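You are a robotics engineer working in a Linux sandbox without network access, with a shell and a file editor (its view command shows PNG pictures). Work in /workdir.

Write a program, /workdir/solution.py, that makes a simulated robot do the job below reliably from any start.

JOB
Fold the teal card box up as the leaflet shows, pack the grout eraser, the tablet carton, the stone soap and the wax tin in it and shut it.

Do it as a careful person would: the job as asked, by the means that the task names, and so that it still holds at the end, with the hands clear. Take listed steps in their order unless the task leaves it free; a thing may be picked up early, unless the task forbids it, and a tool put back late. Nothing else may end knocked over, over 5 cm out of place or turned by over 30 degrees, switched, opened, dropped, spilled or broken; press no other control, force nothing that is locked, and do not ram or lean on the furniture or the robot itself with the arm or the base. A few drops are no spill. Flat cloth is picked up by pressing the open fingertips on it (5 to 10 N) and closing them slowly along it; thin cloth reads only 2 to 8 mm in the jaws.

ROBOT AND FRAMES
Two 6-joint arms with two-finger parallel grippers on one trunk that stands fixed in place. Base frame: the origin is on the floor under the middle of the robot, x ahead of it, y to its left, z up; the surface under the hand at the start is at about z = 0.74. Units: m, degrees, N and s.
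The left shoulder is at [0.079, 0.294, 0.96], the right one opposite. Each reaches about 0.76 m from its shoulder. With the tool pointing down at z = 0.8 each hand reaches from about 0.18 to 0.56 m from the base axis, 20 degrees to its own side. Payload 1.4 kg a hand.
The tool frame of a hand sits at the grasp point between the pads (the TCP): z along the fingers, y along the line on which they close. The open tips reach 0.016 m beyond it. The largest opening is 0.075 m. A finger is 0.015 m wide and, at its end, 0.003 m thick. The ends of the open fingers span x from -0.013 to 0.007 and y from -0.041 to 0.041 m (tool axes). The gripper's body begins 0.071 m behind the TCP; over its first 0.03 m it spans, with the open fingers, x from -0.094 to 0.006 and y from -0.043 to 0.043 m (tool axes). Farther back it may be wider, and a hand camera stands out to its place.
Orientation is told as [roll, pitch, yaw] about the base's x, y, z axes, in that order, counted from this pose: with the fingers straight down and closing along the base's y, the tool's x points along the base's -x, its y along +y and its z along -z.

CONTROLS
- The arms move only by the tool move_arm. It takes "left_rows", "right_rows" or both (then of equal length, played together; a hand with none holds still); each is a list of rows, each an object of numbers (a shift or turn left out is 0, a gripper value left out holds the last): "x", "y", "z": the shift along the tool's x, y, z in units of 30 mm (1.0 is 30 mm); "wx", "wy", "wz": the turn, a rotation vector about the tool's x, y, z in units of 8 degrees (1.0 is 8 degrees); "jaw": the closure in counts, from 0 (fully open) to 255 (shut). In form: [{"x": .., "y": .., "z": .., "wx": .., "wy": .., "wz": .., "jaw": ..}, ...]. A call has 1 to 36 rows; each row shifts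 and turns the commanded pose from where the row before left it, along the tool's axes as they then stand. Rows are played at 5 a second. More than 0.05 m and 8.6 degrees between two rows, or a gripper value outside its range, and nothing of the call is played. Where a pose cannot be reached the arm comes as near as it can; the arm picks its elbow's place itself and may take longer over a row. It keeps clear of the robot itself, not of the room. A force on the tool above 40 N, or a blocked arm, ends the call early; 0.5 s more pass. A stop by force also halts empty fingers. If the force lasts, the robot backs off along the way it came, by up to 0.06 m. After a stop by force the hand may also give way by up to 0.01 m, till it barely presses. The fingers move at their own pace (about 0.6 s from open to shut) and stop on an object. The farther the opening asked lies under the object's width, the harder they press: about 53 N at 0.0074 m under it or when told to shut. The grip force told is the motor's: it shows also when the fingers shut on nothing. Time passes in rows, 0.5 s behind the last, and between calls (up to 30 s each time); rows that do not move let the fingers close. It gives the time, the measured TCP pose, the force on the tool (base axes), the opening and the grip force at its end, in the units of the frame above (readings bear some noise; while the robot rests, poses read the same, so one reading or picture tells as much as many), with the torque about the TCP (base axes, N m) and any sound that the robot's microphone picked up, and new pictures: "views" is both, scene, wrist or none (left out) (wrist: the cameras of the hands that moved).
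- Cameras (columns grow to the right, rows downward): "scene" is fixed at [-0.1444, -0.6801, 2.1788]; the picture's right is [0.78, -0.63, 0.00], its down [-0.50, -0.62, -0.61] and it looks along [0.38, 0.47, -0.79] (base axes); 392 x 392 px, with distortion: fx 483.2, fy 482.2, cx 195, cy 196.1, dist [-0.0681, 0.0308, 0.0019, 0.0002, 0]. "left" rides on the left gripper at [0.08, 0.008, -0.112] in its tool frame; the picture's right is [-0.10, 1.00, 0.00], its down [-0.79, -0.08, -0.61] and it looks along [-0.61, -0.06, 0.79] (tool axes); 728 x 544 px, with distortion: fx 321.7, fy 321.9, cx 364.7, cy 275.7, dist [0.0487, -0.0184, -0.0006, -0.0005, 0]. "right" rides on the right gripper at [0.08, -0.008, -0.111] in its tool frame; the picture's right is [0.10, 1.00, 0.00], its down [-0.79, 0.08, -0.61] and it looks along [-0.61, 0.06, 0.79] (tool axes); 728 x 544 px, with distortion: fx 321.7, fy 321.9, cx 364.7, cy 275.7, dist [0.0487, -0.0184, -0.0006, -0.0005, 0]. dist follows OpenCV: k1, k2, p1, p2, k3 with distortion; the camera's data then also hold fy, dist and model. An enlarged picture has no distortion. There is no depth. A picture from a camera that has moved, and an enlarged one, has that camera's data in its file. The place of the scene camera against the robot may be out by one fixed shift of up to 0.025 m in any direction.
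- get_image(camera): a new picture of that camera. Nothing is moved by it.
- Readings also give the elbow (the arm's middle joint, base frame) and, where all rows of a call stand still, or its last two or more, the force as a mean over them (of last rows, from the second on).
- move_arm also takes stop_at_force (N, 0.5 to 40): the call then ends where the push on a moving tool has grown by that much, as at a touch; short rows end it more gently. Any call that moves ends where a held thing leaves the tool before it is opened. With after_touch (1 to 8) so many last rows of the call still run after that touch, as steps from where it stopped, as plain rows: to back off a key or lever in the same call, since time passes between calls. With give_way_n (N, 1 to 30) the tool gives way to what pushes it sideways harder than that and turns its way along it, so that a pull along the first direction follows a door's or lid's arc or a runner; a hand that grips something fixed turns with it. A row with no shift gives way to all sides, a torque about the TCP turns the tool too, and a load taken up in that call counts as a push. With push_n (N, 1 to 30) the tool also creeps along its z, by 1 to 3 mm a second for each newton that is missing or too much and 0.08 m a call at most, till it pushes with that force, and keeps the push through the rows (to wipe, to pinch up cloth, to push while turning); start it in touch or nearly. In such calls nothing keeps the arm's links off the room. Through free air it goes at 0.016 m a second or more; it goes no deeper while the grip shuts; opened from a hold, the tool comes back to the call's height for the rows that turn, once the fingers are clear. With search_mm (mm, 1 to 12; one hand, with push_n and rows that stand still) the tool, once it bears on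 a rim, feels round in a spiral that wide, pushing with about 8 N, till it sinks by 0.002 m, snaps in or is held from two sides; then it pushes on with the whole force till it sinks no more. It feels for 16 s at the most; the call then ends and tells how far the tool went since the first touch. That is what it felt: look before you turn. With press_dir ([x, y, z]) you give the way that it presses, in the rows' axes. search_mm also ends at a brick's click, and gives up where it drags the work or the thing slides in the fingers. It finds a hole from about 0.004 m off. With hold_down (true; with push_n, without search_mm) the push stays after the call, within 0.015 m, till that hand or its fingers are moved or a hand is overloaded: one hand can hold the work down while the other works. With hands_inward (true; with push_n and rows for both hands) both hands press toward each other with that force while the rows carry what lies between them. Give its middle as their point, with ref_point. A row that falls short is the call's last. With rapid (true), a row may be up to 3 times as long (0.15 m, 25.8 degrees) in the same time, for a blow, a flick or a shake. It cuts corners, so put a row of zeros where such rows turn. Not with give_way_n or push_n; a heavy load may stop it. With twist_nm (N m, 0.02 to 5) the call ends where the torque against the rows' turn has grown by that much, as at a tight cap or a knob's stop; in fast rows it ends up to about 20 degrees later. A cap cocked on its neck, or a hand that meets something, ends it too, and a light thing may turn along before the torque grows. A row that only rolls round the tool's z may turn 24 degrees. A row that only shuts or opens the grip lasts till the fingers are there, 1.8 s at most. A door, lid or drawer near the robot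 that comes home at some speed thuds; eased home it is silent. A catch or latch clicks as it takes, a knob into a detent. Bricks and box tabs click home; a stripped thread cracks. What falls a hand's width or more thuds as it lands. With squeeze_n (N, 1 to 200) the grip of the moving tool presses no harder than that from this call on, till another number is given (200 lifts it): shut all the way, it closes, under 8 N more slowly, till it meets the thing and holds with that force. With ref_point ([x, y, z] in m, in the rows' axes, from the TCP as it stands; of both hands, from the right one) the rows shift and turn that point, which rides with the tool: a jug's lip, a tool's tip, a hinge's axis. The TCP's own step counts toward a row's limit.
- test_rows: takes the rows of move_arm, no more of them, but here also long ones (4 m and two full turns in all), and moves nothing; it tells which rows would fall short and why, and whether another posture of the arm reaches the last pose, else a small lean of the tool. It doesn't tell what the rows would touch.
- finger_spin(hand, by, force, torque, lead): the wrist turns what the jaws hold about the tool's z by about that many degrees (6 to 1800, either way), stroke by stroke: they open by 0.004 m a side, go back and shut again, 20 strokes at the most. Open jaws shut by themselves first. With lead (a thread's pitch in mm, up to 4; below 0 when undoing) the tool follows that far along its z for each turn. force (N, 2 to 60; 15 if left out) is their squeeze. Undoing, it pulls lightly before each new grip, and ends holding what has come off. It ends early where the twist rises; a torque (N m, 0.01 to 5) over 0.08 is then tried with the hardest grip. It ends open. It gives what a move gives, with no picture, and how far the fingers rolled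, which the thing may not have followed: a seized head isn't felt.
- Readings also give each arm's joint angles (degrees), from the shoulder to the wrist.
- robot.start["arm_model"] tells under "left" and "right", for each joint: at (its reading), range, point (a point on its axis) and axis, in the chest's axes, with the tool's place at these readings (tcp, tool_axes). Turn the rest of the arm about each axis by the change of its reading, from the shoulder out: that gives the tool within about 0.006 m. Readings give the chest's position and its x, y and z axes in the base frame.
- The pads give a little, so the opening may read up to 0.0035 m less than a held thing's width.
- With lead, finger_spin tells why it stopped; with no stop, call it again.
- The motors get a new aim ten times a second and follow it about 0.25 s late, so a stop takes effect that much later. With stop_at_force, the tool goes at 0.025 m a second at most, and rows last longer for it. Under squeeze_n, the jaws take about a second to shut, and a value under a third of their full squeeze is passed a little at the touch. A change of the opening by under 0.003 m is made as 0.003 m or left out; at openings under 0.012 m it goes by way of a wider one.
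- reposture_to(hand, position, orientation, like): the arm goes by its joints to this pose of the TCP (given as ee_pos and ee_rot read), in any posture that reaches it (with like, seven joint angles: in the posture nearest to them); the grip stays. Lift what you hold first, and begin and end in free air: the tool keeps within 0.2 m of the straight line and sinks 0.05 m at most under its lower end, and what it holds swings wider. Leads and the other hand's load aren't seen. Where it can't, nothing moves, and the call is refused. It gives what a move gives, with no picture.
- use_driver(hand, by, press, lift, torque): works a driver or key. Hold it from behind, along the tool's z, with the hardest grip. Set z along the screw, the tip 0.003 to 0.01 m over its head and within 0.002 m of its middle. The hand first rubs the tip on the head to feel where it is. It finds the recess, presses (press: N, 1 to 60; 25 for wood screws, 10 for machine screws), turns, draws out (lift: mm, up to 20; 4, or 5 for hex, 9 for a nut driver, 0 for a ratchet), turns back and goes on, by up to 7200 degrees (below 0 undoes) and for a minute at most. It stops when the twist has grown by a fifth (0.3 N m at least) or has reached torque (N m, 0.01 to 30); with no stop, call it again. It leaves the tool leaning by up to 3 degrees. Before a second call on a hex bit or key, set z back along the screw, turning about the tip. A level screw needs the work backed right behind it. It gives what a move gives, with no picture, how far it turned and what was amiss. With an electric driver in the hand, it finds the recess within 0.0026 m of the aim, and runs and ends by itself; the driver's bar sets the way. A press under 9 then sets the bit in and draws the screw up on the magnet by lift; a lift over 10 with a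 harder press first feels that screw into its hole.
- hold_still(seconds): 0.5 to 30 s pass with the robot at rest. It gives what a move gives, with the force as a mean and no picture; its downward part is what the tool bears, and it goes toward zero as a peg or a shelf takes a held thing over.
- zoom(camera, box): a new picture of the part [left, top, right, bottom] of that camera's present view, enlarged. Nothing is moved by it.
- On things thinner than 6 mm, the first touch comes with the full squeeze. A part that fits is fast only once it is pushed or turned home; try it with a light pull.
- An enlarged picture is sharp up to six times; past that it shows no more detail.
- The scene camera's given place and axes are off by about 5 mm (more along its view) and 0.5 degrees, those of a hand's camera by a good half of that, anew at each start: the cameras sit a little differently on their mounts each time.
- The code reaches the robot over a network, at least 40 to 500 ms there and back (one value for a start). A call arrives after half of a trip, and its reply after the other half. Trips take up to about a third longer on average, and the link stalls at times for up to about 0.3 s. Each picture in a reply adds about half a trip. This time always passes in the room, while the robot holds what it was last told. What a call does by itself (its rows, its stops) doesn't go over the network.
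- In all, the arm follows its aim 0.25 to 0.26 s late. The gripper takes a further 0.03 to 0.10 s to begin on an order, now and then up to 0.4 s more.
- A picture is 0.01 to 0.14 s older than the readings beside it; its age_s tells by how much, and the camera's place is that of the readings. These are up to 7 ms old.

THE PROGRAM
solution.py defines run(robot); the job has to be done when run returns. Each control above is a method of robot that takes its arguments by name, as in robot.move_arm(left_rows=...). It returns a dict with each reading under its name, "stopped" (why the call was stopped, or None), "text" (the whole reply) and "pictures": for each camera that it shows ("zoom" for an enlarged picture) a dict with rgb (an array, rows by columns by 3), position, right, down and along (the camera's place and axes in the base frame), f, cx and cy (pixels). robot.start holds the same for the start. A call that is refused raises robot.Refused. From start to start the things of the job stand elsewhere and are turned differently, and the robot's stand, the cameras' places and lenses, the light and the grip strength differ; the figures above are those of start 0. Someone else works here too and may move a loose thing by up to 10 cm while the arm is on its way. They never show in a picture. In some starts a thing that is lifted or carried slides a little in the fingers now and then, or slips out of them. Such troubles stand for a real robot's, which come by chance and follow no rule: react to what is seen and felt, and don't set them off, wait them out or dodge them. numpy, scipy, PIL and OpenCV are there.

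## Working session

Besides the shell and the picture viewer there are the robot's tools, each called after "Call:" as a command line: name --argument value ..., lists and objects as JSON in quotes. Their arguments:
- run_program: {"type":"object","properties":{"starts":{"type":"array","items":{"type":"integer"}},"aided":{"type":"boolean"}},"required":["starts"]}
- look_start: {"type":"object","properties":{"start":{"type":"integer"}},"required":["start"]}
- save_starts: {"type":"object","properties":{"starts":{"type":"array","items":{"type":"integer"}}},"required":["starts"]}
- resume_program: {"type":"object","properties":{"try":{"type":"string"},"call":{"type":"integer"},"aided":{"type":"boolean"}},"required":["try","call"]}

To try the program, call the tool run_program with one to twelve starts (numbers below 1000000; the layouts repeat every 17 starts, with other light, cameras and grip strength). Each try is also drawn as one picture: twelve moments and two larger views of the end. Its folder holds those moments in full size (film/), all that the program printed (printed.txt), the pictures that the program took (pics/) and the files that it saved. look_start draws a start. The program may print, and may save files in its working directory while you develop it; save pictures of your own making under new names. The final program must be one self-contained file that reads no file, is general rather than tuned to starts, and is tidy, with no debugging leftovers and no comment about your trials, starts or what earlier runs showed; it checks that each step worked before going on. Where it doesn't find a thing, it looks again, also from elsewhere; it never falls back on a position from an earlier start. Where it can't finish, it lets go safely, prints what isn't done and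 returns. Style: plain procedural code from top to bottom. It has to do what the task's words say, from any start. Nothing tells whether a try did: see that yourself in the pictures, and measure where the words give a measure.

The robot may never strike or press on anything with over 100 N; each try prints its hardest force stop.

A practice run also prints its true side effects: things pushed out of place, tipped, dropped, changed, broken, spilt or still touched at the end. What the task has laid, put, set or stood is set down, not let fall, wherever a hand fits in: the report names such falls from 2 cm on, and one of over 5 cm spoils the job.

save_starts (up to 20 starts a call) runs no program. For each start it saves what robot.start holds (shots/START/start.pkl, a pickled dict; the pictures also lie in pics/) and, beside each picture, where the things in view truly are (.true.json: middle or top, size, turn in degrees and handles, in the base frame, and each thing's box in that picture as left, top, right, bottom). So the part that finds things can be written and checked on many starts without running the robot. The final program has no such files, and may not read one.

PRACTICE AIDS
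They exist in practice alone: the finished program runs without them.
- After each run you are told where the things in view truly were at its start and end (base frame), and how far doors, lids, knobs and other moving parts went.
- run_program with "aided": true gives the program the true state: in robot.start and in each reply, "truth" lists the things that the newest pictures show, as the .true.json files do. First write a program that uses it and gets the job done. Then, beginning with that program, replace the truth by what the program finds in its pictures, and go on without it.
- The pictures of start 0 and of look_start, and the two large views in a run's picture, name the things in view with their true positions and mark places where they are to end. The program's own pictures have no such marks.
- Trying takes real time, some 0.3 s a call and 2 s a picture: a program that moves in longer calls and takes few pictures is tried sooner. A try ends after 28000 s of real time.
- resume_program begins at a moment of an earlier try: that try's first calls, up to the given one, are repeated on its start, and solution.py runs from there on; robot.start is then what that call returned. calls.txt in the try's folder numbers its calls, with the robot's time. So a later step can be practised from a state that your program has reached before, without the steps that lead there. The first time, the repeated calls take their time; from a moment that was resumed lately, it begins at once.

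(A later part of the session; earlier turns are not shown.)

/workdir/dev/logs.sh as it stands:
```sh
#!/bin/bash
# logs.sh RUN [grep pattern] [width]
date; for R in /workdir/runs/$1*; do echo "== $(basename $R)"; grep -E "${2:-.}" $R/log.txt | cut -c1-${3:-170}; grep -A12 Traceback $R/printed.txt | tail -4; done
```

```bash
cd /workdir; dev/logs.sh 034 . 600
```

```text
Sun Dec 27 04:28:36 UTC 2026
== 034_start9
left hand would fall short: row 11, 12 (row 11: the arm would meet the robot's body; short by 0.011 m and 0.0 degrees; no clear posture reaches the last pose from here)
cam back 0  | z760 x171  meet the robot's body | z800 x171  meet the robot's body | z860 x171  meet the robot's body
cam back 100  | z760 x171  meet the robot's body | z800 x171  meet the robot's body | z860 x171  meet the robot's body
cam back 200  | z760 x193  meet the robot's body | z800 x171  meet the robot's body | z860 x171  meet the robot's body
cam back 300  | z760 x206  meet the robot's body | z800 x216  meet the robot's body | z860 x226  meet the robot's body
cam back 400  | z760 x177  meet the robot's body | z800 x172  meet the robot's body | z860 x171  meet the robot's body
cam back 500  | z760 every row is in reach | z800 every row is in reach | z860 every row is in reach
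cam left 100  | z760 x227  meet the robot's body | z800 x227  meet the robot's body | z860 x207  meet the robot's body
cam left 200  | z760 x227  meet the robot's body | z800 x227  meet the robot's body | z860 x207  meet the robot's body
cam left 300  | z760 x229  meet the robot's body | z800 x227  meet the robot's body | z860 x207  meet the robot's body
cam left 400  | z760 x229  meet the robot's body | z800 x229  meet the robot's body | z860 x207  meet the robot's body
lean45 100  | z760 x299  meet the robot's body | z800 x295  meet the robot's body | z860 x289  meet the robot's body
lean45 30  | z760 x299  meet the robot's body | z800 x295  meet the robot's body | z860 x289  meet the robot's body
lean45 -50  | z760 x299  meet the robot's body | z800 x295  meet the robot's body | z860 x289  meet the robot's body
```

```bash
cd /workdir; ls; ls src dev; wc -l src/*.py dev/*.py; nproc; free -g
```

```text
__pycache__
dev
pics
runs
shots
solution.py
src
start0
dev:
cal1.py
cal2.py
cal3.py
cal4.py
devlib.py
dry.py
e1.py
e10.py
e11.py
e12.py
e13.py
e2.py
e3.py
e4.py
e5.py
e6.py
e7.py
e8.py
e9.py
f1.py
f2.py
f3.py
f4.py
f5.py
f6.py
f7.py
f8.py
fit0.py
fits.pkl
g1.py
g2.py
g3.py
geo.py
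gs.py
h1.py
i1.py
i2.py
i3.py
i4.py
idk.py
j1.py
kin.py
last.sh
lay.py
layouts.png
lib0.py
logs.sh
m.py
mk.sh
mont.py
o.png
o2.png
ortho.npy
ortho.py
reach.py
rect.py
rs.py
scenes.png
sim.py

src:
a_core.py
b_box.py
c_vision.py
d_moves.py
e_fold.py
   307 src/a_core.py
    96 src/b_box.py
    95 src/c_vision.py
   106 src/d_moves.py
    98 src/e_fold.py
    43 dev/cal1.py
    10 dev/cal2.py
    26 dev/cal3.py
    27 dev/cal4.py
   105 dev/devlib.py
    16 dev/dry.py
    28 dev/e1.py
    29 dev/e10.py
    22 dev/e11.py
    26 dev/e12.py
    20 dev/e13.py
    12 dev/e2.py
    18 dev/e3.py
    14 dev/e4.py
    17 dev/e5.py
    20 dev/e6.py
    21 dev/e7.py
    25 dev/e8.py
    31 dev/e9.py
     9 dev/f1.py
    20 dev/f2.py
    22 dev/f3.py
     8 dev/f4.py
    17 dev/f5.py
    18 dev/f6.py
    17 dev/f7.py
    20 dev/f8.py
    56 dev/fit0.py
    34 dev/g1.py
    24 dev/g2.py
    15 dev/g3.py
    14 dev/geo.py
    19 dev/gs.py
     9 dev/h1.py
    13 dev/i1.py
     3 dev/i2.py
    16 dev/i3.py
    24 dev/i4.py
    12 dev/idk.py
    19 dev/j1.py
    28 dev/kin.py
    19 dev/lay.py
   144 dev/lib0.py
    11 dev/m.py
    21 dev/mont.py
    24 dev/ortho.py
    11 dev/reach.py
    26 dev/rect.py
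     7 dev/rs.py
   135 dev/sim.py
  2027 total
2
               total        used        free      shared  buff/cache   available
Mem:               3           0           3           0           0           3
Swap:              0           0           0
```

```bash
cd /workdir; cat src/a_core.py src/b_box.py
```

```text
from types import SimpleNamespace

import cv2
import numpy as np
from scipy.ndimage import map_coordinates
from scipy.optimize import least_squares
from scipy.spatial.transform import Rotation

# Lengths are in mm, forces in N and angles in degrees; only joint angles are in radians.
HANDS = ("left", "right")
OTHER = {"left": "right", "right": "left"}
SIDE = {"left": 1, "right": -1}
X, Y, Z = np.eye(3)
TABLE = 740.0
TIP = np.array([-1.5, 0.0, 16.0])
STIFFNESS = np.array([75, 75, 80, 15, 11, 10]) * 1000.0
FRICTION_LAG = np.radians([0.15, 0.8, 0.7, 0.4, 0.4, 0.4])
FLEX = np.array([0, 0.9, 0.5, 7.5, 0, 0]) * 1e-6
BACKLASH = np.radians([0, 0, 0, 0.15, 0.25, 0.25])
USUAL_ERRORS = np.r_[np.zeros(13), -0.7, np.zeros(3)]
ERROR_SPREAD = np.r_[0.5, 0.4, 0.5, 2, 1.5, 2.5, [0.22] * 3, [2.7] * 3, 0.3, 0.25, 10, 5, 2]

world = SimpleNamespace()


class Trouble(Exception):
    """A step that could not be brought off."""


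# ---------------------------------------------------------------- geometry

def vec(*v):
    return np.array(v, float)


def unit(v):
    return np.asarray(v, float) / np.linalg.norm(v)


def turn(rotation_vector):
    return cv2.Rodrigues(np.radians(np.asarray(rotation_vector, float)))[0]


def turn_of(R):
    return np.degrees(Rotation.from_matrix(R).as_rotvec())


def pose(R=np.eye(3), p=(0, 0, 0)):
    T = np.eye(4)
    T[:3, :3], T[:3, 3] = R, p
    return T


def apply(T, points):
    return np.asarray(points, float) @ T[:3, :3].T + T[:3, 3]


def inverse(T):
    return pose(T[:3, :3].T, -T[:3, :3].T @ T[:3, 3])


def about(point, rotation_vector):
    R = turn(rotation_vector)
    return pose(R, point - R @ point)


def nudge(six):
    return pose(turn(six[:3]), six[3:])


def tool(z, x):
    """Tool axes with the fingers along z and the camera's side toward x."""
    z = unit(z)
    x = unit(np.asarray(x, float) - z * np.dot(z, x))
    return np.stack([x, np.cross(z, x), z], 1)


def leaning(toward, angle, x):
    """Tool axes that lean from straight down toward a direction, with the camera's side toward x."""
    return tool(-Z * np.cos(np.radians(angle)) - unit(toward) * np.sin(np.radians(angle)), x)


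def on_table(x, y, yaw):
    return pose(turn(yaw * Z), (x, y, TABLE))


def yaw_of(T):
    return np.degrees(np.arctan2(T[1, 0], T[0, 0]))


def heading(angle):
    return vec(np.cos(np.radians(angle)), np.sin(np.radians(angle)), 0)


# ---------------------------------------------------------------- arms

def make_arm(start, hand):
    model, used = start["arm_model"][hand], [0, 1, 3, 4, 5, 6]
    chest = pose(np.array(start["chest axes"]).T, np.array(start["chest position"]) * 1000)
    axes = np.array(model["axis"])[used] @ chest[:3, :3].T
    home = pose(Rotation.from_matrix(np.array(model["tool_axes"]).T).as_matrix(), np.array(model["tcp"]) * 1000)
    told = SimpleNamespace(zero=np.radians(model["at"])[used], limits=np.radians(model["range"])[used],
                           points=apply(chest, np.array(model["point"])[used] * 1000),
                           axes=axes / np.linalg.norm(axes, axis=1)[:, None], home=chest @ home)
    return SimpleNamespace(**vars(told), told=told, jaw=0.0)


def set_errors(arm, errors):
    """Make the arm's true chain from the told one: joint offsets, the camera's seat, the base's tilt and shift."""
    told = arm.told
    base = pose(p=errors[14:]) @ about(told.points[0], (*errors[12:14], 0))
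    arm.zero, arm.camera = told.zero - np.radians(errors[:6]), arm.seat @ nudge(errors[6:12])
    arm.points, arm.axes, arm.home = apply(base, told.points), told.axes @ base[:3, :3].T, base @ told.home


def chain(arm, q):
    """The tool's pose, and a point on each joint's axis with its direction."""
    R, t, points, axes = np.eye(3), np.zeros(3), np.empty((6, 3)), np.empty((6, 3))
    for i in range(6):
        points[i], axes[i] = R @ arm.points[i] + t, R @ arm.axes[i]
        R = R @ cv2.Rodrigues(arm.axes[i] * (q[i] - arm.zero[i]))[0]
        t = points[i] - R @ arm.points[i]
    return pose(R, t) @ arm.home, points, axes


def cross(a, b):
    return a[..., [1, 2, 0]] * b[..., [2, 0, 1]] - a[..., [2, 0, 1]] * b[..., [1, 2, 0]]


def solve_joints(arm, goal, q, rounds=40, margin=0.0):
    """Joint angles that bring the tool nearest to goal, and the miss that is left."""
    for _ in range(rounds):
        T, points, axes = chain(arm, q)
        miss = np.r_[goal[:3, 3] - T[:3, 3], 200 * cv2.Rodrigues(goal[:3, :3] @ T[:3, :3].T)[0].ravel()]
        if abs(miss).max() < 0.02:
            break
        J = np.hstack([cross(axes, T[:3, 3] - points), 200 * axes]).T
        step = np.linalg.solve(J.T @ J + 10 * np.eye(6), J.T @ miss)
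        q = np.clip(q + step * min(1, 0.4 / abs(step).max()), arm.limits[:, 0] + margin, arm.limits[:, 1] - margin)
    return q, np.linalg.norm(miss)


def sag(arm, q):
    """How far the links hang beyond the motors' readings under their own weight."""
    T, points, axes = chain(arm, q)
    torque = np.zeros(6)
    for mass, centre, last in ((0.9, points[1:3].mean(0), 1), (1.2, points[2:4].mean(0), 2),
                               (0.4, points[4], 3), (0.7, apply(T, (-40, 0, -130)), 5)):
        torque[:last + 1] += (cross(axes, centre - points) @ (-9.81 * mass * Z))[:last + 1]
    return FLEX * torque + BACKLASH * np.tanh(torque / 100)


def read_pose(hand):
    R = Rotation.from_euler("xyz", world.reply[hand + "_ee_rot"], degrees=True).as_matrix() @ np.diag([-1, 1, -1])
    return pose(R, np.array(world.reply[hand + "_ee_pos"]) * 1000)


def read_joints(hand):
    rough = np.radians(world.reply[hand + "_joint angles"])[[0, 1, 3, 4, 5, 6]]
    return solve_joints(world.arms[hand].told, read_pose(hand), rough, 3)[0]


def true_joints(hand):
    arm, q = world.arms[hand], read_joints(hand)
    return q + sag(arm, q)


def tool_pose(hand):
    return chain(world.arms[hand], true_joints(hand))[0]


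def rebase(hand):
    """Take up planning from where the arm now rests."""
    arm = world.arms[hand]
    arm.command, arm.q, arm.trim = read_pose(hand), true_joints(hand), np.zeros(6)
    arm.push, arm.lag = np.zeros(6), np.zeros(6)


def begin(robot):
    world.robot, world.reply = robot, robot.start
    world.folds, world.obstacles = dict.fromkeys(PANELS, 0.0), np.zeros((0, 3))
    world.arms = {hand: make_arm(robot.start, hand) for hand in HANDS}
    for hand, arm in world.arms.items():
        arm.seat = inverse(read_pose(hand)) @ camera_pose(robot.start["pictures"][hand])
        set_errors(arm, USUAL_ERRORS)
        rebase(hand)


# ---------------------------------------------------------------- motion

def way(p, R, force=(0, 0, 0), at=TIP, jaw=None, step=20, rows=1, moment=(0, 0, 0)):
    """A waypoint in the box's frame: the tool's point `at` goes to p and pushes there with `force`."""
    return SimpleNamespace(p=np.asarray(p, float), R=R, force=np.asarray(force, float), at=np.asarray(at, float),
                           jaw=jaw, step=step, rows=rows, moment=np.asarray(moment, float))


def placed(frame, ways):
    """Waypoints given in another frame."""
    R = frame[:3, :3]
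    return [way(apply(frame, w.p), R @ w.R, R @ w.force, w.at, w.jaw, w.step, w.rows, R @ w.moment) for w in ways]


def trace(hand, ways, q, push, box):
    """Joint angles, joint loads and jaw orders, row by row, for straight runs through the waypoints."""
    arm, out, worst = world.arms[hand], [], 0.0
    for w in ways:
        T = chain(arm, q)[0]
        p0, p1, spin = apply(T, w.at), apply(box, w.p), turn_of(box[:3, :3] @ w.R @ T[:3, :3].T)
        n = int(np.ceil(max(w.rows, np.linalg.norm(p1 - p0) / w.step, np.linalg.norm(spin) / 7)))
        before = push
        for s in np.arange(1, n + 1) / n:
            R, p = turn(spin * s) @ T[:3, :3], p0 + (p1 - p0) * s
            q, miss = solve_joints(arm, pose(R, p - R @ w.at), q)
            _, points, axes = chain(arm, q)
            load = cross(axes, p - points) @ box[:3, :3] @ w.force + axes @ box[:3, :3] @ w.moment
            push, worst = before * (1 - s) + load * s, max(worst, miss)
            out.append((q, push, w.jaw))
    return out, worst


def commands(hand, samples, reach, swing):
    """Rows that lead the soft joints through the samples, ahead by their friction and load."""
    arm, rows = world.arms[hand], []
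    for q, push, jaw in samples:
        arm.lag = np.clip(arm.lag + (q - arm.q) / np.radians(0.15), -1, 1)
        arm.trim = arm.trim * np.exp(-abs(q - arm.q) / np.radians(4))
        arm.q, arm.push = q, push
        aim = q - sag(arm, q) + push / STIFFNESS + arm.lag * FRICTION_LAG + arm.trim
        goal = chain(arm.told, np.clip(aim, *arm.limits.T))[0]
        change = inverse(arm.command) @ goal
        shift, spin = change[:3, 3], turn_of(change[:3, :3])
        n = int(np.ceil(max(1, np.linalg.norm(shift) / reach, np.linalg.norm(spin) / swing)))
        group = []
        for i in range(n):
            values = np.r_[turn(-spin * i / n) @ shift / n / 30, spin / n / 8]
            group.append(dict(zip(("x", "y", "z", "wx", "wy", "wz"), map(float, values))))
        if jaw is not None:
            arm.jaw = group[0]["jaw"] = float(np.clip(255 * (1 - jaw / 75), 0, 255))
        rows.append(group)
        arm.command = goal
    return rows


def play(samples, **options):
    """Play the hands' samples together; returns why they were stopped, if they were."""
    limits = (140, 24) if options.get("rapid") else (48, 8.3)
    groups = {hand: commands(hand, s, *limits) for hand, s in samples.items()}
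    rows = {hand: [] for hand in groups}
    for i in range(max(map(len, groups.values()))):
        for hand in groups:
            rows[hand] += groups[hand][i] if i < len(groups[hand]) else []
        longest = max(map(len, rows.values()))
        for hand in groups:
            rows[hand] += [{"x": 0.0}] * (longest - len(rows[hand]))
    for i in range(0, longest, 36):
        world.reply = world.robot.move_arm(**{hand + "_rows": r[i:i + 36] for hand, r in rows.items()}, **options)
        if "out of reach" in world.reply["text"]:
            world.reply["stopped"] = "out of reach"
        if world.reply["stopped"]:
            for hand in HANDS:
                rebase(hand)
            break
    return world.reply["stopped"]


def move(hand, ways, **options):
    arm = world.arms[hand]
    samples, miss = trace(hand, ways, arm.q, arm.push, world.box)
    if miss > 8:
        raise Trouble(f"the {hand} hand can't reach")
    stopped = play({hand: samples}, **options)
    if stopped:
        raise Trouble(stopped)


def settle(hand, within=1.2, at=TIP):
    """Work off what friction has left of the last move; only in free air."""
    arm = world.arms[hand]
    for _ in range(4):
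        q = true_joints(hand)
        if np.linalg.norm(apply(chain(arm, q)[0], at) - apply(chain(arm, arm.q)[0], at)) < within:
            return
        short = arm.q - q
        matters = abs(short) > np.radians([0.05, 0.08, 0.08, 0.15, 0.15, 0.3])
        onward = matters & (short * arm.lag > 0)
        arm.trim = np.where(onward, arm.trim + 0.6 * short, np.where(matters, 0, arm.trim))
        arm.lag = np.where(matters & ~onward, np.sign(short), arm.lag)
        play({hand: [(arm.q, arm.push, None)] * 2})


def joint_run(start, goal, pace=14):
    """A straight run in joint space, row by row."""
    n = int(np.ceil(max(1, (np.degrees(abs(goal - start)) * (1.6, 1.6, 1.3, 1, 1, 0.7)).max() / pace)))
    return np.linspace(start, goal, n + 1)[1:]


def in_box(hand, at=TIP):
    """Where a point of the tool is, and the tool's axes, in the box's frame."""
    T = inverse(world.box) @ tool_pose(hand)
    return apply(T, at), T[:3, :3]


def finger(sign, opening=75.0):
    """The inner edge of one fingertip, in the tool's frame."""
    return TIP + sign * opening / 2 * Y


# ---------------------------------------------------------------- the box

CARD = 2.8


def mirrored(half):
    return half + [(-x, y) for x, y in half[::-1]]


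def make_panels():
    """Each panel of the flat blank: its parent, a point on its crease, the crease's direction and its outline."""
    panels = {
        "floor": (None, None, None, mirrored([(86.5, -66.5), (86.5, 66.5)])),
        "front": ("floor", (0, -66.5), -X, mirrored([(88.3, -111.8), (88.3, -66.5)])),
        "top": ("front", (0, -111.8), -X, mirrored([(83.7, -118.4), (84, -111.8)])),
        "inner": ("top", (0, -118.4), -X, mirrored([(29.3, -161.6), (32.5, -164.6), (62.7, -164.6), (66, -161.6),
                                                    (80.7, -161.6), (83.7, -118.4)])),
        "back": ("floor", (0, 66.5), X, mirrored([(86.5, 66.5), (86.5, 112)])),
        "lid": ("back", (0, 112), X, mirrored([(82.7, 112), (82.7, 234.5)])),
        "flap": ("lid", (0, 234.5), X, mirrored([(77, 234.5), (65.2, 270.8)])),
    }
    for s, mark in ((1, "+"), (-1, "-")):
        for name, parent, point, axis, outline in (
                ("side", "floor", (86.5, 0), -s * Y, [(86.5, -63.3), (131.4, -63.3), (131.4, 63.3), (86.5, 63.3)]),
                ("front ear", "side" + mark, (110, -63.3), -X,
                 [(90, -121.8), (119.5, -121.8), (129.6, -101.3), (129.6, -63.3), (90, -63.3)]),
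                ("back ear", "side" + mark, (110, 63.3), X,
                 [(90, 63.3), (129.5, 63.3), (129.5, 95.2), (119.5, 115.3), (90, 115.3)]),
                ("wing", "lid", (82.2, 185), -s * Y, [(82.7, 118), (89.5, 119.8), (97, 125), (103.7, 132.2), (111.5, 144),
                                                    (118.7, 158.4), (118.7, 213), (82.7, 227.8)])):
            panels[name + mark] = (parent, (s * point[0], point[1]), axis, [(s * x, y) for x, y in outline][::s])
    return {name: SimpleNamespace(parent=parent, point=point and vec(*point, CARD / 2), axis=axis,
                                  outline=np.array(outline, float))
            for name, (parent, point, axis, outline) in panels.items()}


PANELS = make_panels()
SLOTS = [np.array([(s * 29.3, -62.4), (s * 29.3, -57.5), (s * 66.1, -57.5), (s * 66.1, -62.4)][::s]) for s in (1, -1)]


def panel_poses(folds):
    poses = {"floor": np.eye(4)}
    for name, panel in PANELS.items():
        if panel.parent:
            poses[name] = poses[panel.parent] @ about(panel.point, panel.axis * folds.get(name, 0))
    return poses


def crease_frame(name, folds=None):
    """The middle of a crease, with x across it as if its panel lay flat and z toward the inside of the box."""
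    panel = PANELS[name]
    axes = np.stack([cross(Z, panel.axis), -panel.axis, Z], 1)
    return panel_poses(world.folds if folds is None else folds)[panel.parent] @ pose(axes, panel.point)


def along(angle):
    """The direction of a panel folded by this angle, in its crease's frame."""
    return vec(np.cos(np.radians(angle)), 0, np.sin(np.radians(angle)))


def box_points(folds):
    """Points round the edges of all panels, in the box's frame."""
    poses = panel_poses(folds)
    rims = {name: rim(panel.outline, 20)[0] for name, panel in PANELS.items()}
    return np.vstack([apply(poses[name], np.c_[points, np.full(len(points), CARD)]) for name, points in rims.items()])


def within(outline, points):
    """Which of the points lie within the outline."""
    a, b = outline[:, None], np.roll(outline, -1, 0)[:, None]
    x, y = points[..., 0].ravel(), points[..., 1].ravel()
    straddles = (a[..., 1] > y) != (b[..., 1] > y)
    beyond = x < a[..., 0] + (y - a[..., 1]) * (b[..., 0] - a[..., 0]) / (b[..., 1] - a[..., 1] + 1e-9)
    return ((straddles & beyond).sum(0) % 2 == 1).reshape(points.shape[:-1])


def rim(outline, spacing):
    """Points along an anticlockwise outline, with the outward direction at each."""
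    points, outward = [], []
    for a, b in zip(outline, np.roll(outline, -1, 0)):
        length = np.linalg.norm(b - a)
        along = (b - a) / length
        for s in np.arange(2.5, length - 2, spacing):
            points.append(a + along * s)
            outward.append((along[1], -along[0]))
    return np.array(points), np.array(outward)


def blank_rim():
    parts = [rim(outline, 3) for outline in [panel.outline for panel in PANELS.values()] + SLOTS]
    points, outward = map(np.vstack, zip(*parts))
    free = ~np.any([within(panel.outline, points + 4.5 * outward) for panel in PANELS.values()], 0)
    free[-len(parts[-1][0]) * 2:] = True
    return np.c_[points[free], np.full(free.sum(), CARD)], np.c_[outward[free], np.zeros(free.sum())]
```

```bash
cd /workdir; cat src/c_vision.py src/d_moves.py
```

```text
# ---------------------------------------------------------------- pictures

def camera_pose(picture):
    R = Rotation.from_matrix(np.array([picture[k] for k in ("right", "down", "along")]).T).as_matrix()
    return pose(R, np.array(picture["position"]) * 1000)


def project(picture, points):
    """Pixels of points given in the camera's frame, and whether each is in the picture."""
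    depth = np.maximum(points[..., 2], 1.0)
    x, y = points[..., 0] / depth, points[..., 1] / depth
    k1, k2, p1, p2, _ = picture.get("dist", np.zeros(5))
    r = np.minimum(x * x + y * y, 2.6)
    s = 1 + k1 * r + k2 * r * r
    u = picture["f"] * (x * s + 2 * p1 * x * y + p2 * (r + 2 * x * x)) + picture["cx"]
    v = picture.get("fy", picture["f"]) * (y * s + p1 * (r + 2 * y * y) + 2 * p2 * x * y) + picture["cy"]
    rows, columns = picture["rgb"].shape[:2]
    return np.stack([u, v], -1), (depth > 20) & (u > 3) & (v > 3) & (u < columns - 4) & (v < rows - 4)


def sample(image, pixels, order=1):
    return map_coordinates(image, [pixels[..., 1], pixels[..., 0]], order=order, mode="nearest")


def take_shot(hand):
    """The picture in the last reply, with its colour maps and the arm's joints."""
    picture = world.reply["pictures"][hand]
    rgb = cv2.GaussianBlur(picture["rgb"].astype(np.float32), (0, 0), 0.8)
    colour, light = rgb[..., 1:].mean(-1) - rgb[..., 0], rgb.mean(-1)
    teal = colour / (light + 8)
    dark = cv2.morphologyEx(((teal < 0.3) & (light < 50)).astype(np.uint8), cv2.MORPH_OPEN, np.ones((5, 5)))
    return SimpleNamespace(hand=hand, picture=picture, colour=colour, light=light, teal=teal,
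                           hidden=cv2.dilate(dark, np.ones((7, 7))), q=true_joints(hand))


def shot_pose(shot):
    arm = world.arms[shot.hand]
    return chain(arm, shot.q)[0] @ arm.camera


def find_edges(shot, points, outward, along, width):
    """For model edge points in the camera's frame: the card's edge nearest to each across its line."""
    pixels, ok = project(shot.picture, points)
    tangent = project(shot.picture, points + 0.1 * along)[0] - pixels
    normal = tangent[:, ::-1] * (1, -1) / (np.linalg.norm(tangent, axis=1)[:, None] + 1e-9)
    normal *= np.sign(((project(shot.picture, points + 0.1 * outward)[0] - pixels) * normal).sum(1))[:, None]
    offsets = np.arange(-width - 2, width + 2.1, 0.5)
    line = pixels[:, None] + normal[:, None] * offsets[:, None]
    profile = sample(shot.colour, line) if width < 10 else 150 * np.clip(sample(shot.teal, line), 0.15, 0.5)
    drop, offsets = (profile[:, :-4] - profile[:, 4:]) * (1 - sample(shot.hidden, line, 0)[:, 2:-2]), offsets[2:-2]
    best = (drop * np.exp(-0.35 * (offsets / width) ** 2))[:, 1:-1].argmax(1) + 1
    a, b, c = (drop[np.arange(len(best)), best + k] for k in (-1, 0, 1))
    ok &= (b > 8) & (a > 0) & (c > 0) & (b >= a) & (b >= c)
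    shift = offsets[best] + 0.25 * (a - c) / np.minimum(a - 2 * b + c, -1e-6)
    return pixels + normal * shift[:, None], normal, ok


def fit_blank(shot, view):
    """Refine the flat blank's pose in the camera's frame; gives it, its weight matrix and the points that agree."""
    points, outward = blank_rim()
    for width in (45, 30, 20, 12, 6, 4, 3, 3):
        out = outward @ view[:3, :3].T
        found, normal, ok = find_edges(shot, apply(view, points), out, cross(out, view[:3, 2]), width)
        if ok.sum() < 40:
            return view, None, 0

        def misses(x):
            pixels = project(shot.picture, apply(nudge(x) @ view, points[ok]))[0]
            return np.r_[((pixels - found[ok]) * normal[ok]).sum(1), x / (3, 3, 3, 10, 10, 10) * width / 4]

        fit = least_squares(misses, np.zeros(6), loss="cauchy", f_scale=max(width / 8, 0.4))
        view = nudge(fit.x) @ view
    spread = np.linalg.inv(fit.jac.T @ fit.jac) * 2.0 + np.diag(vec(0.1, 0.1, 0.1, 0.4, 0.4, 0.4) ** 2)
    return view, np.linalg.cholesky(np.linalg.inv(spread)).T, (abs(fit.fun[:-6]) < 1).sum()


def calibrate(sightings):
    """Fit the joints' offsets, the cameras' seats and the blank's place to all sightings of the flat blank."""
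    box, prior = world.box, np.r_[ERROR_SPREAD, ERROR_SPREAD, 30, 100, 100]

    def misses(x):
        for hand, errors in zip(HANDS, (x[:17], x[17:34])):
            set_errors(world.arms[hand], USUAL_ERRORS + errors)
        world.box = box @ nudge((0, 0, *x[34:], 0))
        out = []
        for shot, view, weight in sightings:
            error = inverse(shot_pose(shot)) @ world.box @ inverse(view)
            out.append(weight @ np.r_[np.degrees(cv2.Rodrigues(error[:3, :3])[0].ravel()), error[:3, 3]])
        return np.concatenate(out + [x / prior])

    fit = least_squares(misses, np.zeros(37), loss="soft_l1", f_scale=2, x_scale=prior)
    world.errors = fit.x
    return misses(fit.x)[:-37].reshape(-1, 6)


# ---------------------------------------------------------------- getting about

HULL = np.array([(x, y, z) for z, xs, ys in ((16, (0,), (-40, 0, 40)), (-20, (-38, 4), (-45, 0, 45)),
                                             (-60, (-95, -45, 6), (-55, 0, 55)), (-105, (55, 105), (-24, 24)),
                                             (-150, (-75, -15), (-30, 30))) for x in xs for y in ys], float)
ELBOW = np.radians([20, 150])


def joints_for(hand, w, box=None, q=None, margin=2):
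    """Joint angles for a waypoint, or None if it is not within easy reach."""
    arm, box = world.arms[hand], world.box if box is None else box
    R = box[:3, :3] @ w.R
    q, miss = solve_joints(arm, pose(R, apply(box, w.p) - R @ w.at), arm.zero if q is None else q, 60, np.radians(margin))
    return q if miss < 1 and ELBOW[0] < q[2] < ELBOW[1] else None


def reachable(hand, ways, box=None, margin=4):
    q = None
    for w in ways:
        q = joints_for(hand, w, box, q, margin)
        if q is None:
            return False
    return True


def headroom(hand, qs):
    """How far the hand stays above the table and all that is on it, at each of these joint angles."""
    hull = np.array([apply(chain(world.arms[hand], q)[0], HULL) for q in qs])
    things = np.vstack([apply(world.box, box_points(world.folds)), world.obstacles])
    near = np.linalg.norm(hull[:, :, None, :2] - things[:, :2], axis=-1) < 30
    return (hull[..., 2] - np.where(near, things[:, 2], TABLE).max(-1)).min(-1)


def raised(hand, q, by):
    arm = world.arms[hand]
    return solve_joints(arm, pose(p=by * Z) @ chain(arm, q)[0], q, margin=0.03)[0]


def route(hand, goal):
    """Samples of a run to these joint angles that passes over everything."""
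    start, best = world.arms[hand].q, None
    for height in (0, 40, 80, 140, 200):
        stops = [start, raised(hand, start, height), raised(hand, goal, height), goal] if height else [start, goal]
        room = headroom(hand, np.vstack([np.linspace(a, b, 10) for a, b in zip(stops, stops[1:])]))
        crossing = room[10:20] if height else room
        if best is None or crossing.min() > best[0]:
            best = crossing.min(), stops
        if best[0] > 15:
            break
    return best[1]


def travel(goals, jaw=None, **options):
    """Bring hands through free air to the given joint angles."""
    samples = {}
    for hand, goal in goals.items():
        stops = route(hand, goal)
        samples[hand] = [(q, np.zeros(6), jaw) for a, b in zip(stops, stops[1:]) for q in joint_run(a, b)]
        samples[hand].append(samples[hand][-1])
    stopped = play(samples, rapid=True, **options)
    if stopped:
        raise Trouble(stopped)


def approach(hand, w):
    goal = joints_for(hand, w)
    if goal is None:
        raise Trouble(f"the {hand} hand can't reach")
    travel({hand: goal}, w.jaw)


def parking(hand):
    arm = world.arms[hand]
    return solve_joints(arm, pose(tool(-Z, -X), (300, SIDE[hand] * 430, 980)), arm.zero)[0]


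def park(*hands):
    goals = {hand: parking(hand) for hand in hands if abs(world.arms[hand].q - parking(hand)).max() > 0.1}
    if goals:
        travel(goals)


def aimed(hand, at=TIP):
    """Where a point of the tool was last sent, and the tool's axes, in the box's frame."""
    arm = world.arms[hand]
    T = inverse(world.box) @ chain(arm, arm.q)[0]
    return apply(T, at), T[:3, :3]


def shoulderward(hand, frame=np.eye(4)):
    """The level direction to the hand's shoulder from a frame's origin, in that frame."""
    T = world.box @ frame
    return T[:3, :3].T @ unit((world.arms[hand].points[0] - T[:3, 3]) * (1, 1, 0))


def hold_floor(hand, spot, R, press=14):
    """Pin the box's floor to the table with the shut fingertips."""
    approach(hand, way((*spot, 85), R, jaw=0))
    move(hand, [way((*spot, 10), R), way((*spot, CARD), R, -press * Z, rows=3)])


def lift_off(hand, height=85):
    p, R = aimed(hand)
    move(hand, [way(p, R, rows=2), way((*p[:2], height), R, step=35)])
```

```bash
cd /workdir; cat src/e_fold.py; cat dev/devlib.py
```

```text
# ---------------------------------------------------------------- folding

SIDES_PLACE = (325, 340, -82)
WORK_PLACE = (330, 160, -50)


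def drag(spot, places, press, hand="left"):
    """Press the fingertips on a spot of the flat blank and lead it through these poses."""
    spot = vec(*spot, CARD)
    home = shoulderward(hand, pose(p=spot))
    R, ways, last = leaning(home, 8, home), [], spot
    for place in places:
        T = inverse(world.box) @ place
        force = press * (0.5 * unit(apply(T, spot) - last) - Z)
        ways += [way(last, R, force)] * (not ways) + [way(apply(T, spot), T[:3, :3] @ R, force, step=14)]
        last = apply(T, spot)
    approach(hand, way(spot + 45 * Z, R, jaw=0))
    move(hand, [way(spot + 6 * Z, R), way(spot, R, -press * Z, rows=2)] + ways
         + [way(last, ways[-1].R, rows=2), way(last + 45 * Z, ways[-1].R)])


def slide_blank(goal):
    """Drag the flat blank by its floor and swing it round by a wing till it lies at the goal."""
    for _ in range(9):
        x, y, yaw = *world.box[:2, 3], yaw_of(world.box)
        swing = goal[2] - yaw
        place = vec(goal[0] + np.interp(-swing, (60, 130), (0, 60)), goal[1])
        if np.linalg.norm(place - (x, y)) > 20:
            drag((shoulderward("left") * (45, 30, 0))[:2], [on_table(*place, yaw)], 10)
        elif abs(swing) > 7:
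            drag((100, 185), [on_table(x, y, yaw + a) for a in np.linspace(0, np.clip(1.2 * swing, -70, 70), 8)[1:]], 6)
        else:
            return
        survey()
    raise Trouble("the blank won't slide into place")


def astride(angle, side, pitch=0):
    """Tool axes in a crease's frame for fingers on both faces of a panel at this angle, the camera to one side."""
    return tool(-along(angle) * np.cos(np.radians(pitch)) - side * Y * np.sin(np.radians(pitch)), side * Y)


def pry(hand, name, length, roll=40, press=22, back=10, squeeze=12, pace=5):
    """Start a flat panel: one fingertip pins the card behind the crease while the other lifts the panel's edge."""
    frame = crease_frame(name)
    side = np.sign(shoulderward(hand, frame)[1])
    outer, opening = np.sign(astride(90, side)[0, 1]), length + back + 8
    edge, R = vec(length + 5, 0, -CARD / 2), astride(87.5, side)
    middle = edge + (-opening / 2, 0, CARD / 2)
    approach(hand, placed(frame, [way(middle + 35 * Z, R, jaw=opening)])[0])
    move(hand, placed(frame, [way(middle + 6 * Z, R)]))
    settle(hand)
    move(hand, placed(frame, [way(middle, R, -press * 0.7 * Z, rows=3), way(middle, R, -press * 0.7 * Z, jaw=0, rows=2)]),
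         squeeze_n=squeeze)
    width = world.reply[hand + "_opening"] * 1000
    pinned = vec(length - width - 1.5, 0, CARD / 2)
    move(hand, placed(frame, [way(pinned, astride(90 + angle, side), -press * Z, finger(-outer, width))
                              for angle in np.arange(roll, -2, -pace)[::-1]]))
    move(hand, placed(frame, [way(pinned, astride(90 + roll, side), -6 * Z, finger(-outer), jaw=75, rows=2),
                              way(pinned + 45 * Z, astride(100, side), at=finger(-outer))]), squeeze_n=200)


def roll_ways(start, end, side, pitch, depth, bend=200):
    angles = np.linspace(start, end, int(abs(end - start) / 6.5) + 2)[1:]
    return [way(along(a) * depth, astride(a, side, pitch), -4 * Z, moment=-bend * Y) for a in angles]


def fold_side(hand, name, pitch=15, top=133, dwell=18):
    """Take a started side between the fingers and bend it well past upright, as card springs back."""
    frame = crease_frame(name)
    side, now = np.sign(shoulderward(hand, frame)[1]), world.folds[name]
    outer, angle = np.sign(astride(90, side)[0, 1]), max(now, 42)
    R, depth = astride(angle, side, pitch), 20
    if now < 35:
        under = vec(45 * (along(now)[0] - along(now)[2] / np.tan(np.radians(angle))) - 3, 0, 0.5)
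        depth = np.linalg.norm(under)
        approach(hand, placed(frame, [way((62, 0, 35), R, at=finger(outer, 36), jaw=36)])[0])
        move(hand, placed(frame, [way((58, 0, 2), R, at=finger(outer, 36))]))
        settle(hand)
        move(hand, placed(frame, [way(under, R, -Z, finger(outer, 36), step=8),
                                  way(under, R, -Z, finger(outer, 14), jaw=14, rows=2),
                                  way(along(angle) * depth, R, jaw=0, rows=3)]))
    else:
        approach(hand, placed(frame, [way(along(angle) * 70, R, jaw=36)])[0])
        move(hand, placed(frame, [way(along(angle) * depth, R, step=12), way(along(angle) * depth, R, jaw=0, rows=3)]))
    if depth > 24:
        move(hand, placed(frame, roll_ways(angle, 90, side, pitch, depth)))
        R = astride(75, side, pitch)
        move(hand, placed(frame, [way(along(75) * depth, R), way(along(70) * depth, R, jaw=30, rows=2),
                                  way(along(65) * 20, R, step=6), way(along(75) * 20, R, jaw=0, rows=3)]))
        angle, depth = 75, 20
    move(hand, placed(frame, roll_ways(angle, top, side, pitch, depth)))
    world.reply = world.robot.hold_still(seconds=dwell)
    R = astride(85, side, pitch)
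    move(hand, placed(frame, roll_ways(top, 85, side, pitch, depth, 0) + [way(along(85) * depth, R, jaw=30, rows=2),
                                                                        way(along(85) * 80, R)]))


# ---- dev helpers
import pickle, time, builtins
np.set_printoptions(precision=1,suppress=True,linewidth=220)
SIM=None
import faulthandler
def watchdog(s): faulthandler.dump_traceback_later(s,exit=True,file=open('watchdog.txt','w'))
def snap(tag='',**k):
    if SIM: SIM.snap(tag,**k)
def log(*a,**k):
    with open('log.txt','a') as f: builtins.print(*a,file=f)
LIMIT=1500
class Wrap:
    def __init__(s,robot,n=0): s._r=robot; s.n=n; s.start=robot.start; s.Refused=robot.Refused; s.t0=time.time(); watchdog(200)
    def __getattr__(s,name):
        f=getattr(s._r,name)
        def g(**kw):
            watchdog(420); r=f(**kw); s.n+=1; watchdog(200)
            if time.time()-s.t0>LIMIT: raise SystemExit('real time limit')
            x=[l for l in r.get('text','').split('\n') if l and not l.startswith(('t:','left_','right_','chest','left joints allow','right joints allow','truth','stops so far'))]
            if x and name!='get_image': log('   TEXT',' / '.join(x)[:420])
            for t in r.get('truth',[]): world.truth[t['name'].replace('teal card box ','')]=t|{'n':s.n}
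            return r
        return g
SHORT={'left side':'side-','right side':'side+','left front ear':'front ear-','right front ear':'front ear+','left back ear':'back ear-','right back ear':'back ear+','front wall':'front','wall top':'top','inner wall':'inner','back wall':'back','lid':'lid'}
def tname(n):
    if n in SHORT: return SHORT[n]
    if 'wing' in n: return 'wing-' if 'left' in n else 'wing+'
    return 'flap' if 'flap' in n else n
def tfolds(): return {tname(n):t['now'] for n,t in world.truth.items() if 'now' in t}
def tbox():
    b=world.truth['teal card box']; return pose(turn([0,0,b['yaw']]),[b['centre'][0]*1000,b['centre'][1]*1000,740])
def tstate():
    b=world.truth['teal card box']; d=inverse(world.box)@world.gauge@tbox() if hasattr(world,'gauge') else np.eye(4)
    return f"box {d[0,3]:.0f},{d[1,3]:.0f},{turn_of(d[:3,:3])[2]:.0f} z{b['centre'][2]*1000-741:.0f} t{b['tilt']} "+' '.join(f"{tname(n).replace('front ear','fe').replace('back ear','be')}:{t['now']:.0f}{'' if t['n']==world.robot.n else '?'}" for n,t in sorted(world.truth.items()) if 'now' in t and abs(t['now'])>1.5)
def sync(): world.box=world.gauge@tbox(); world.folds=dict.fromkeys(PANELS,0.)|tfolds()
def survey(*a,**k):
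    if not SIM and PICS: dev_pics()
    sync(); log('  SURVEY',tbox()[:2,3].round(),round(yaw_of(tbox())),tstate(),'t',world.reply['t'])
PICS=False
def dev_begin(robot):
    world.truth={t['name'].replace('teal card box ',''):t|{'n':0} for t in robot.start.get('truth',[])}; begin(Wrap(robot))
def ckpt(name):
    if SIM: SIM.save(name)
    log('CKPT',name,world.robot.n,'t',world.reply['t'],'real',round(time.time()-world.robot.t0))
    pickle.dump({k:v for k,v in vars(world).items() if k!='robot'}|{'n':world.robot.n},open(('/tmp/sim/' if SIM else '')+f'ck_{name}.pkl','wb'))
def restore(robot,f=None,local=None):
    """f: remote checkpoint(s) 'NNN/name' (the start is found from the arm model); local: replica checkpoint"""
    if SIM and not local or not SIM and not f:
        dev_begin(robot); which(); world.box=tbox(); world.gauge=np.eye(4)
        if SIM: park('left','right')
        else: dev_calibrate(); ckpt('cal')
        return
    if SIM: SIM.load(local); d=pickle.load(open(f'/tmp/sim/ck_{local}.pkl','rb'))
    else:
        import glob
        C=[pickle.load(open(p,'rb')) for g in f.split() for p in glob.glob('/workdir/runs/%s*/ck_%s.pkl'%tuple(g.split('/')))]
        d=min(C,key=lambda d:sum(np.abs(np.array(d['reply'][h+'_ee_pos'])-robot.start[h+'_ee_pos']).sum() for h in HANDS)+abs(d['reply']['t']-robot.start['t'])/100)
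    world.robot=Wrap(robot,d.pop('n')); vars(world).update(d)
_move=move; SPLIT=False; VIEW=None; QUIET=False
def move(h,ways,**kw):
    import sys
    fr=sys._getframe(1); tag=fr.f_code.co_name
    k=SPLIT if SPLIT and len(ways)>1 else len(ways)
    for i in range(0,len(ways),k):
        part=ways[i:i+k]; w=part[-1]
        try: _move(h,part,**kw)
        finally:
            p,R=in_box(h,w.at); s=f"{h[0]} {w.p.round()} e{(p-w.p).round()} r{turn_of(R@w.R.T).round()} F{(world.box[:3,:3].T@world.reply[h+'_force']).round()} w{world.reply[h+'_opening']*1000:.0f} g{world.reply[h+'_gripper_force']:.0f}".replace('. ',' ').replace('.]',']').replace('-0','0')
            if not QUIET: log(world.robot.n,tag,' '.join(s.split()).replace('[ ','['),'|',tstate(),'|',SIM.touch(True) if SIM else '')
            if VIEW is not None: snap(f'{world.robot.n} {tag}',**VIEW)
def dev(**k): globals().update(k)
def pic(*cams):
    for c in cams: world.reply=world.reply|world.robot.get_image(camera=c)
def dev_calibrate(n=7):
    world.box=tbox(); rng=np.random.default_rng(1); S=[]; world.ks=[]
    for h in HANDS:
        park(OTHER[h]); a=world.arms[h]; Q=[]
        for _ in range(600):
            if len(Q)==n: break
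            R=turn([*rng.uniform(-45,45,2),0])@tool(-Z,-heading(-110+220*len(Q)/(n-1)+rng.uniform(-20,20)+30*(h=='right'))); al=R@a.seat[:3,2]
            if al[2]>-0.6: continue
            p=apply(world.box,[rng.uniform(-60,60),rng.uniform(-60,130),0])-al*rng.uniform(200,330)-R@a.seat[:3,3]
            q0=Q[-1] if Q else a.q; q,e=solve_joints(a,pose(R,p),a.zero,60,0.1)
            if e>0.1 or not ELBOW[0]<q[2]<ELBOW[1]: continue
            H=np.vstack([apply(chain(a,q0+(q-q0)*s)[0],HULL) for s in np.linspace(0,1,10)[1:]])
            if H[:,2].min()>790 and H[:,0].max()<590 and H[:,0].min()>150: Q.append(q)
        for q in Q:
            play({h:[(x,np.zeros(6),0) for x in [*joint_run(a.q,q),q]]},rapid=True,views='wrist'); s=take_shot(h)
            view,W,k=fit_blank(s,inverse(shot_pose(s))@world.box); world.ks.append(int(k))
            if k>80: S.append((s,view,W))
    r=calibrate(S); log('cal res',world.ks,r.std(0),abs(r).max(1)); world.gauge=world.box@inverse(tbox()); log('gauge',turn_of(world.gauge[:3,:3]),world.box[:3,3]-tbox()[:3,3])
    park('right')
def gf(h): return f"g{world.reply[h+'_gripper_force']:.0f} o{world.reply[h+'_opening']*1000:.1f}"
LAY=[(411,209),(420,203),(368,155),(356,309),(412,160),(415,184),(367,-4),(403,191),(413,131),(437,148),(511,164),(435,204),(414,162),(477,55),(358,127),(504,168),(440,210)]
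def which():
    if not hasattr(world,'layout'): world.layout=int(np.linalg.norm(np.array(LAY)-tbox()[:2,3],axis=1).argmin())
    return world.layout
def safe(f,*a,**k):
    try: f(*a,**k); return True
    except (Trouble,world.robot.Refused) as e:
        log('TROUBLE',f.__name__,a,e)
        for h in HANDS:
            rebase(h)
            if tool_pose(h)[2,3]<800:
                p,R=aimed(h); move(h,[way(p,R,jaw=75,rows=3),way(p+Z*70,R)],squeeze_n=200)
```

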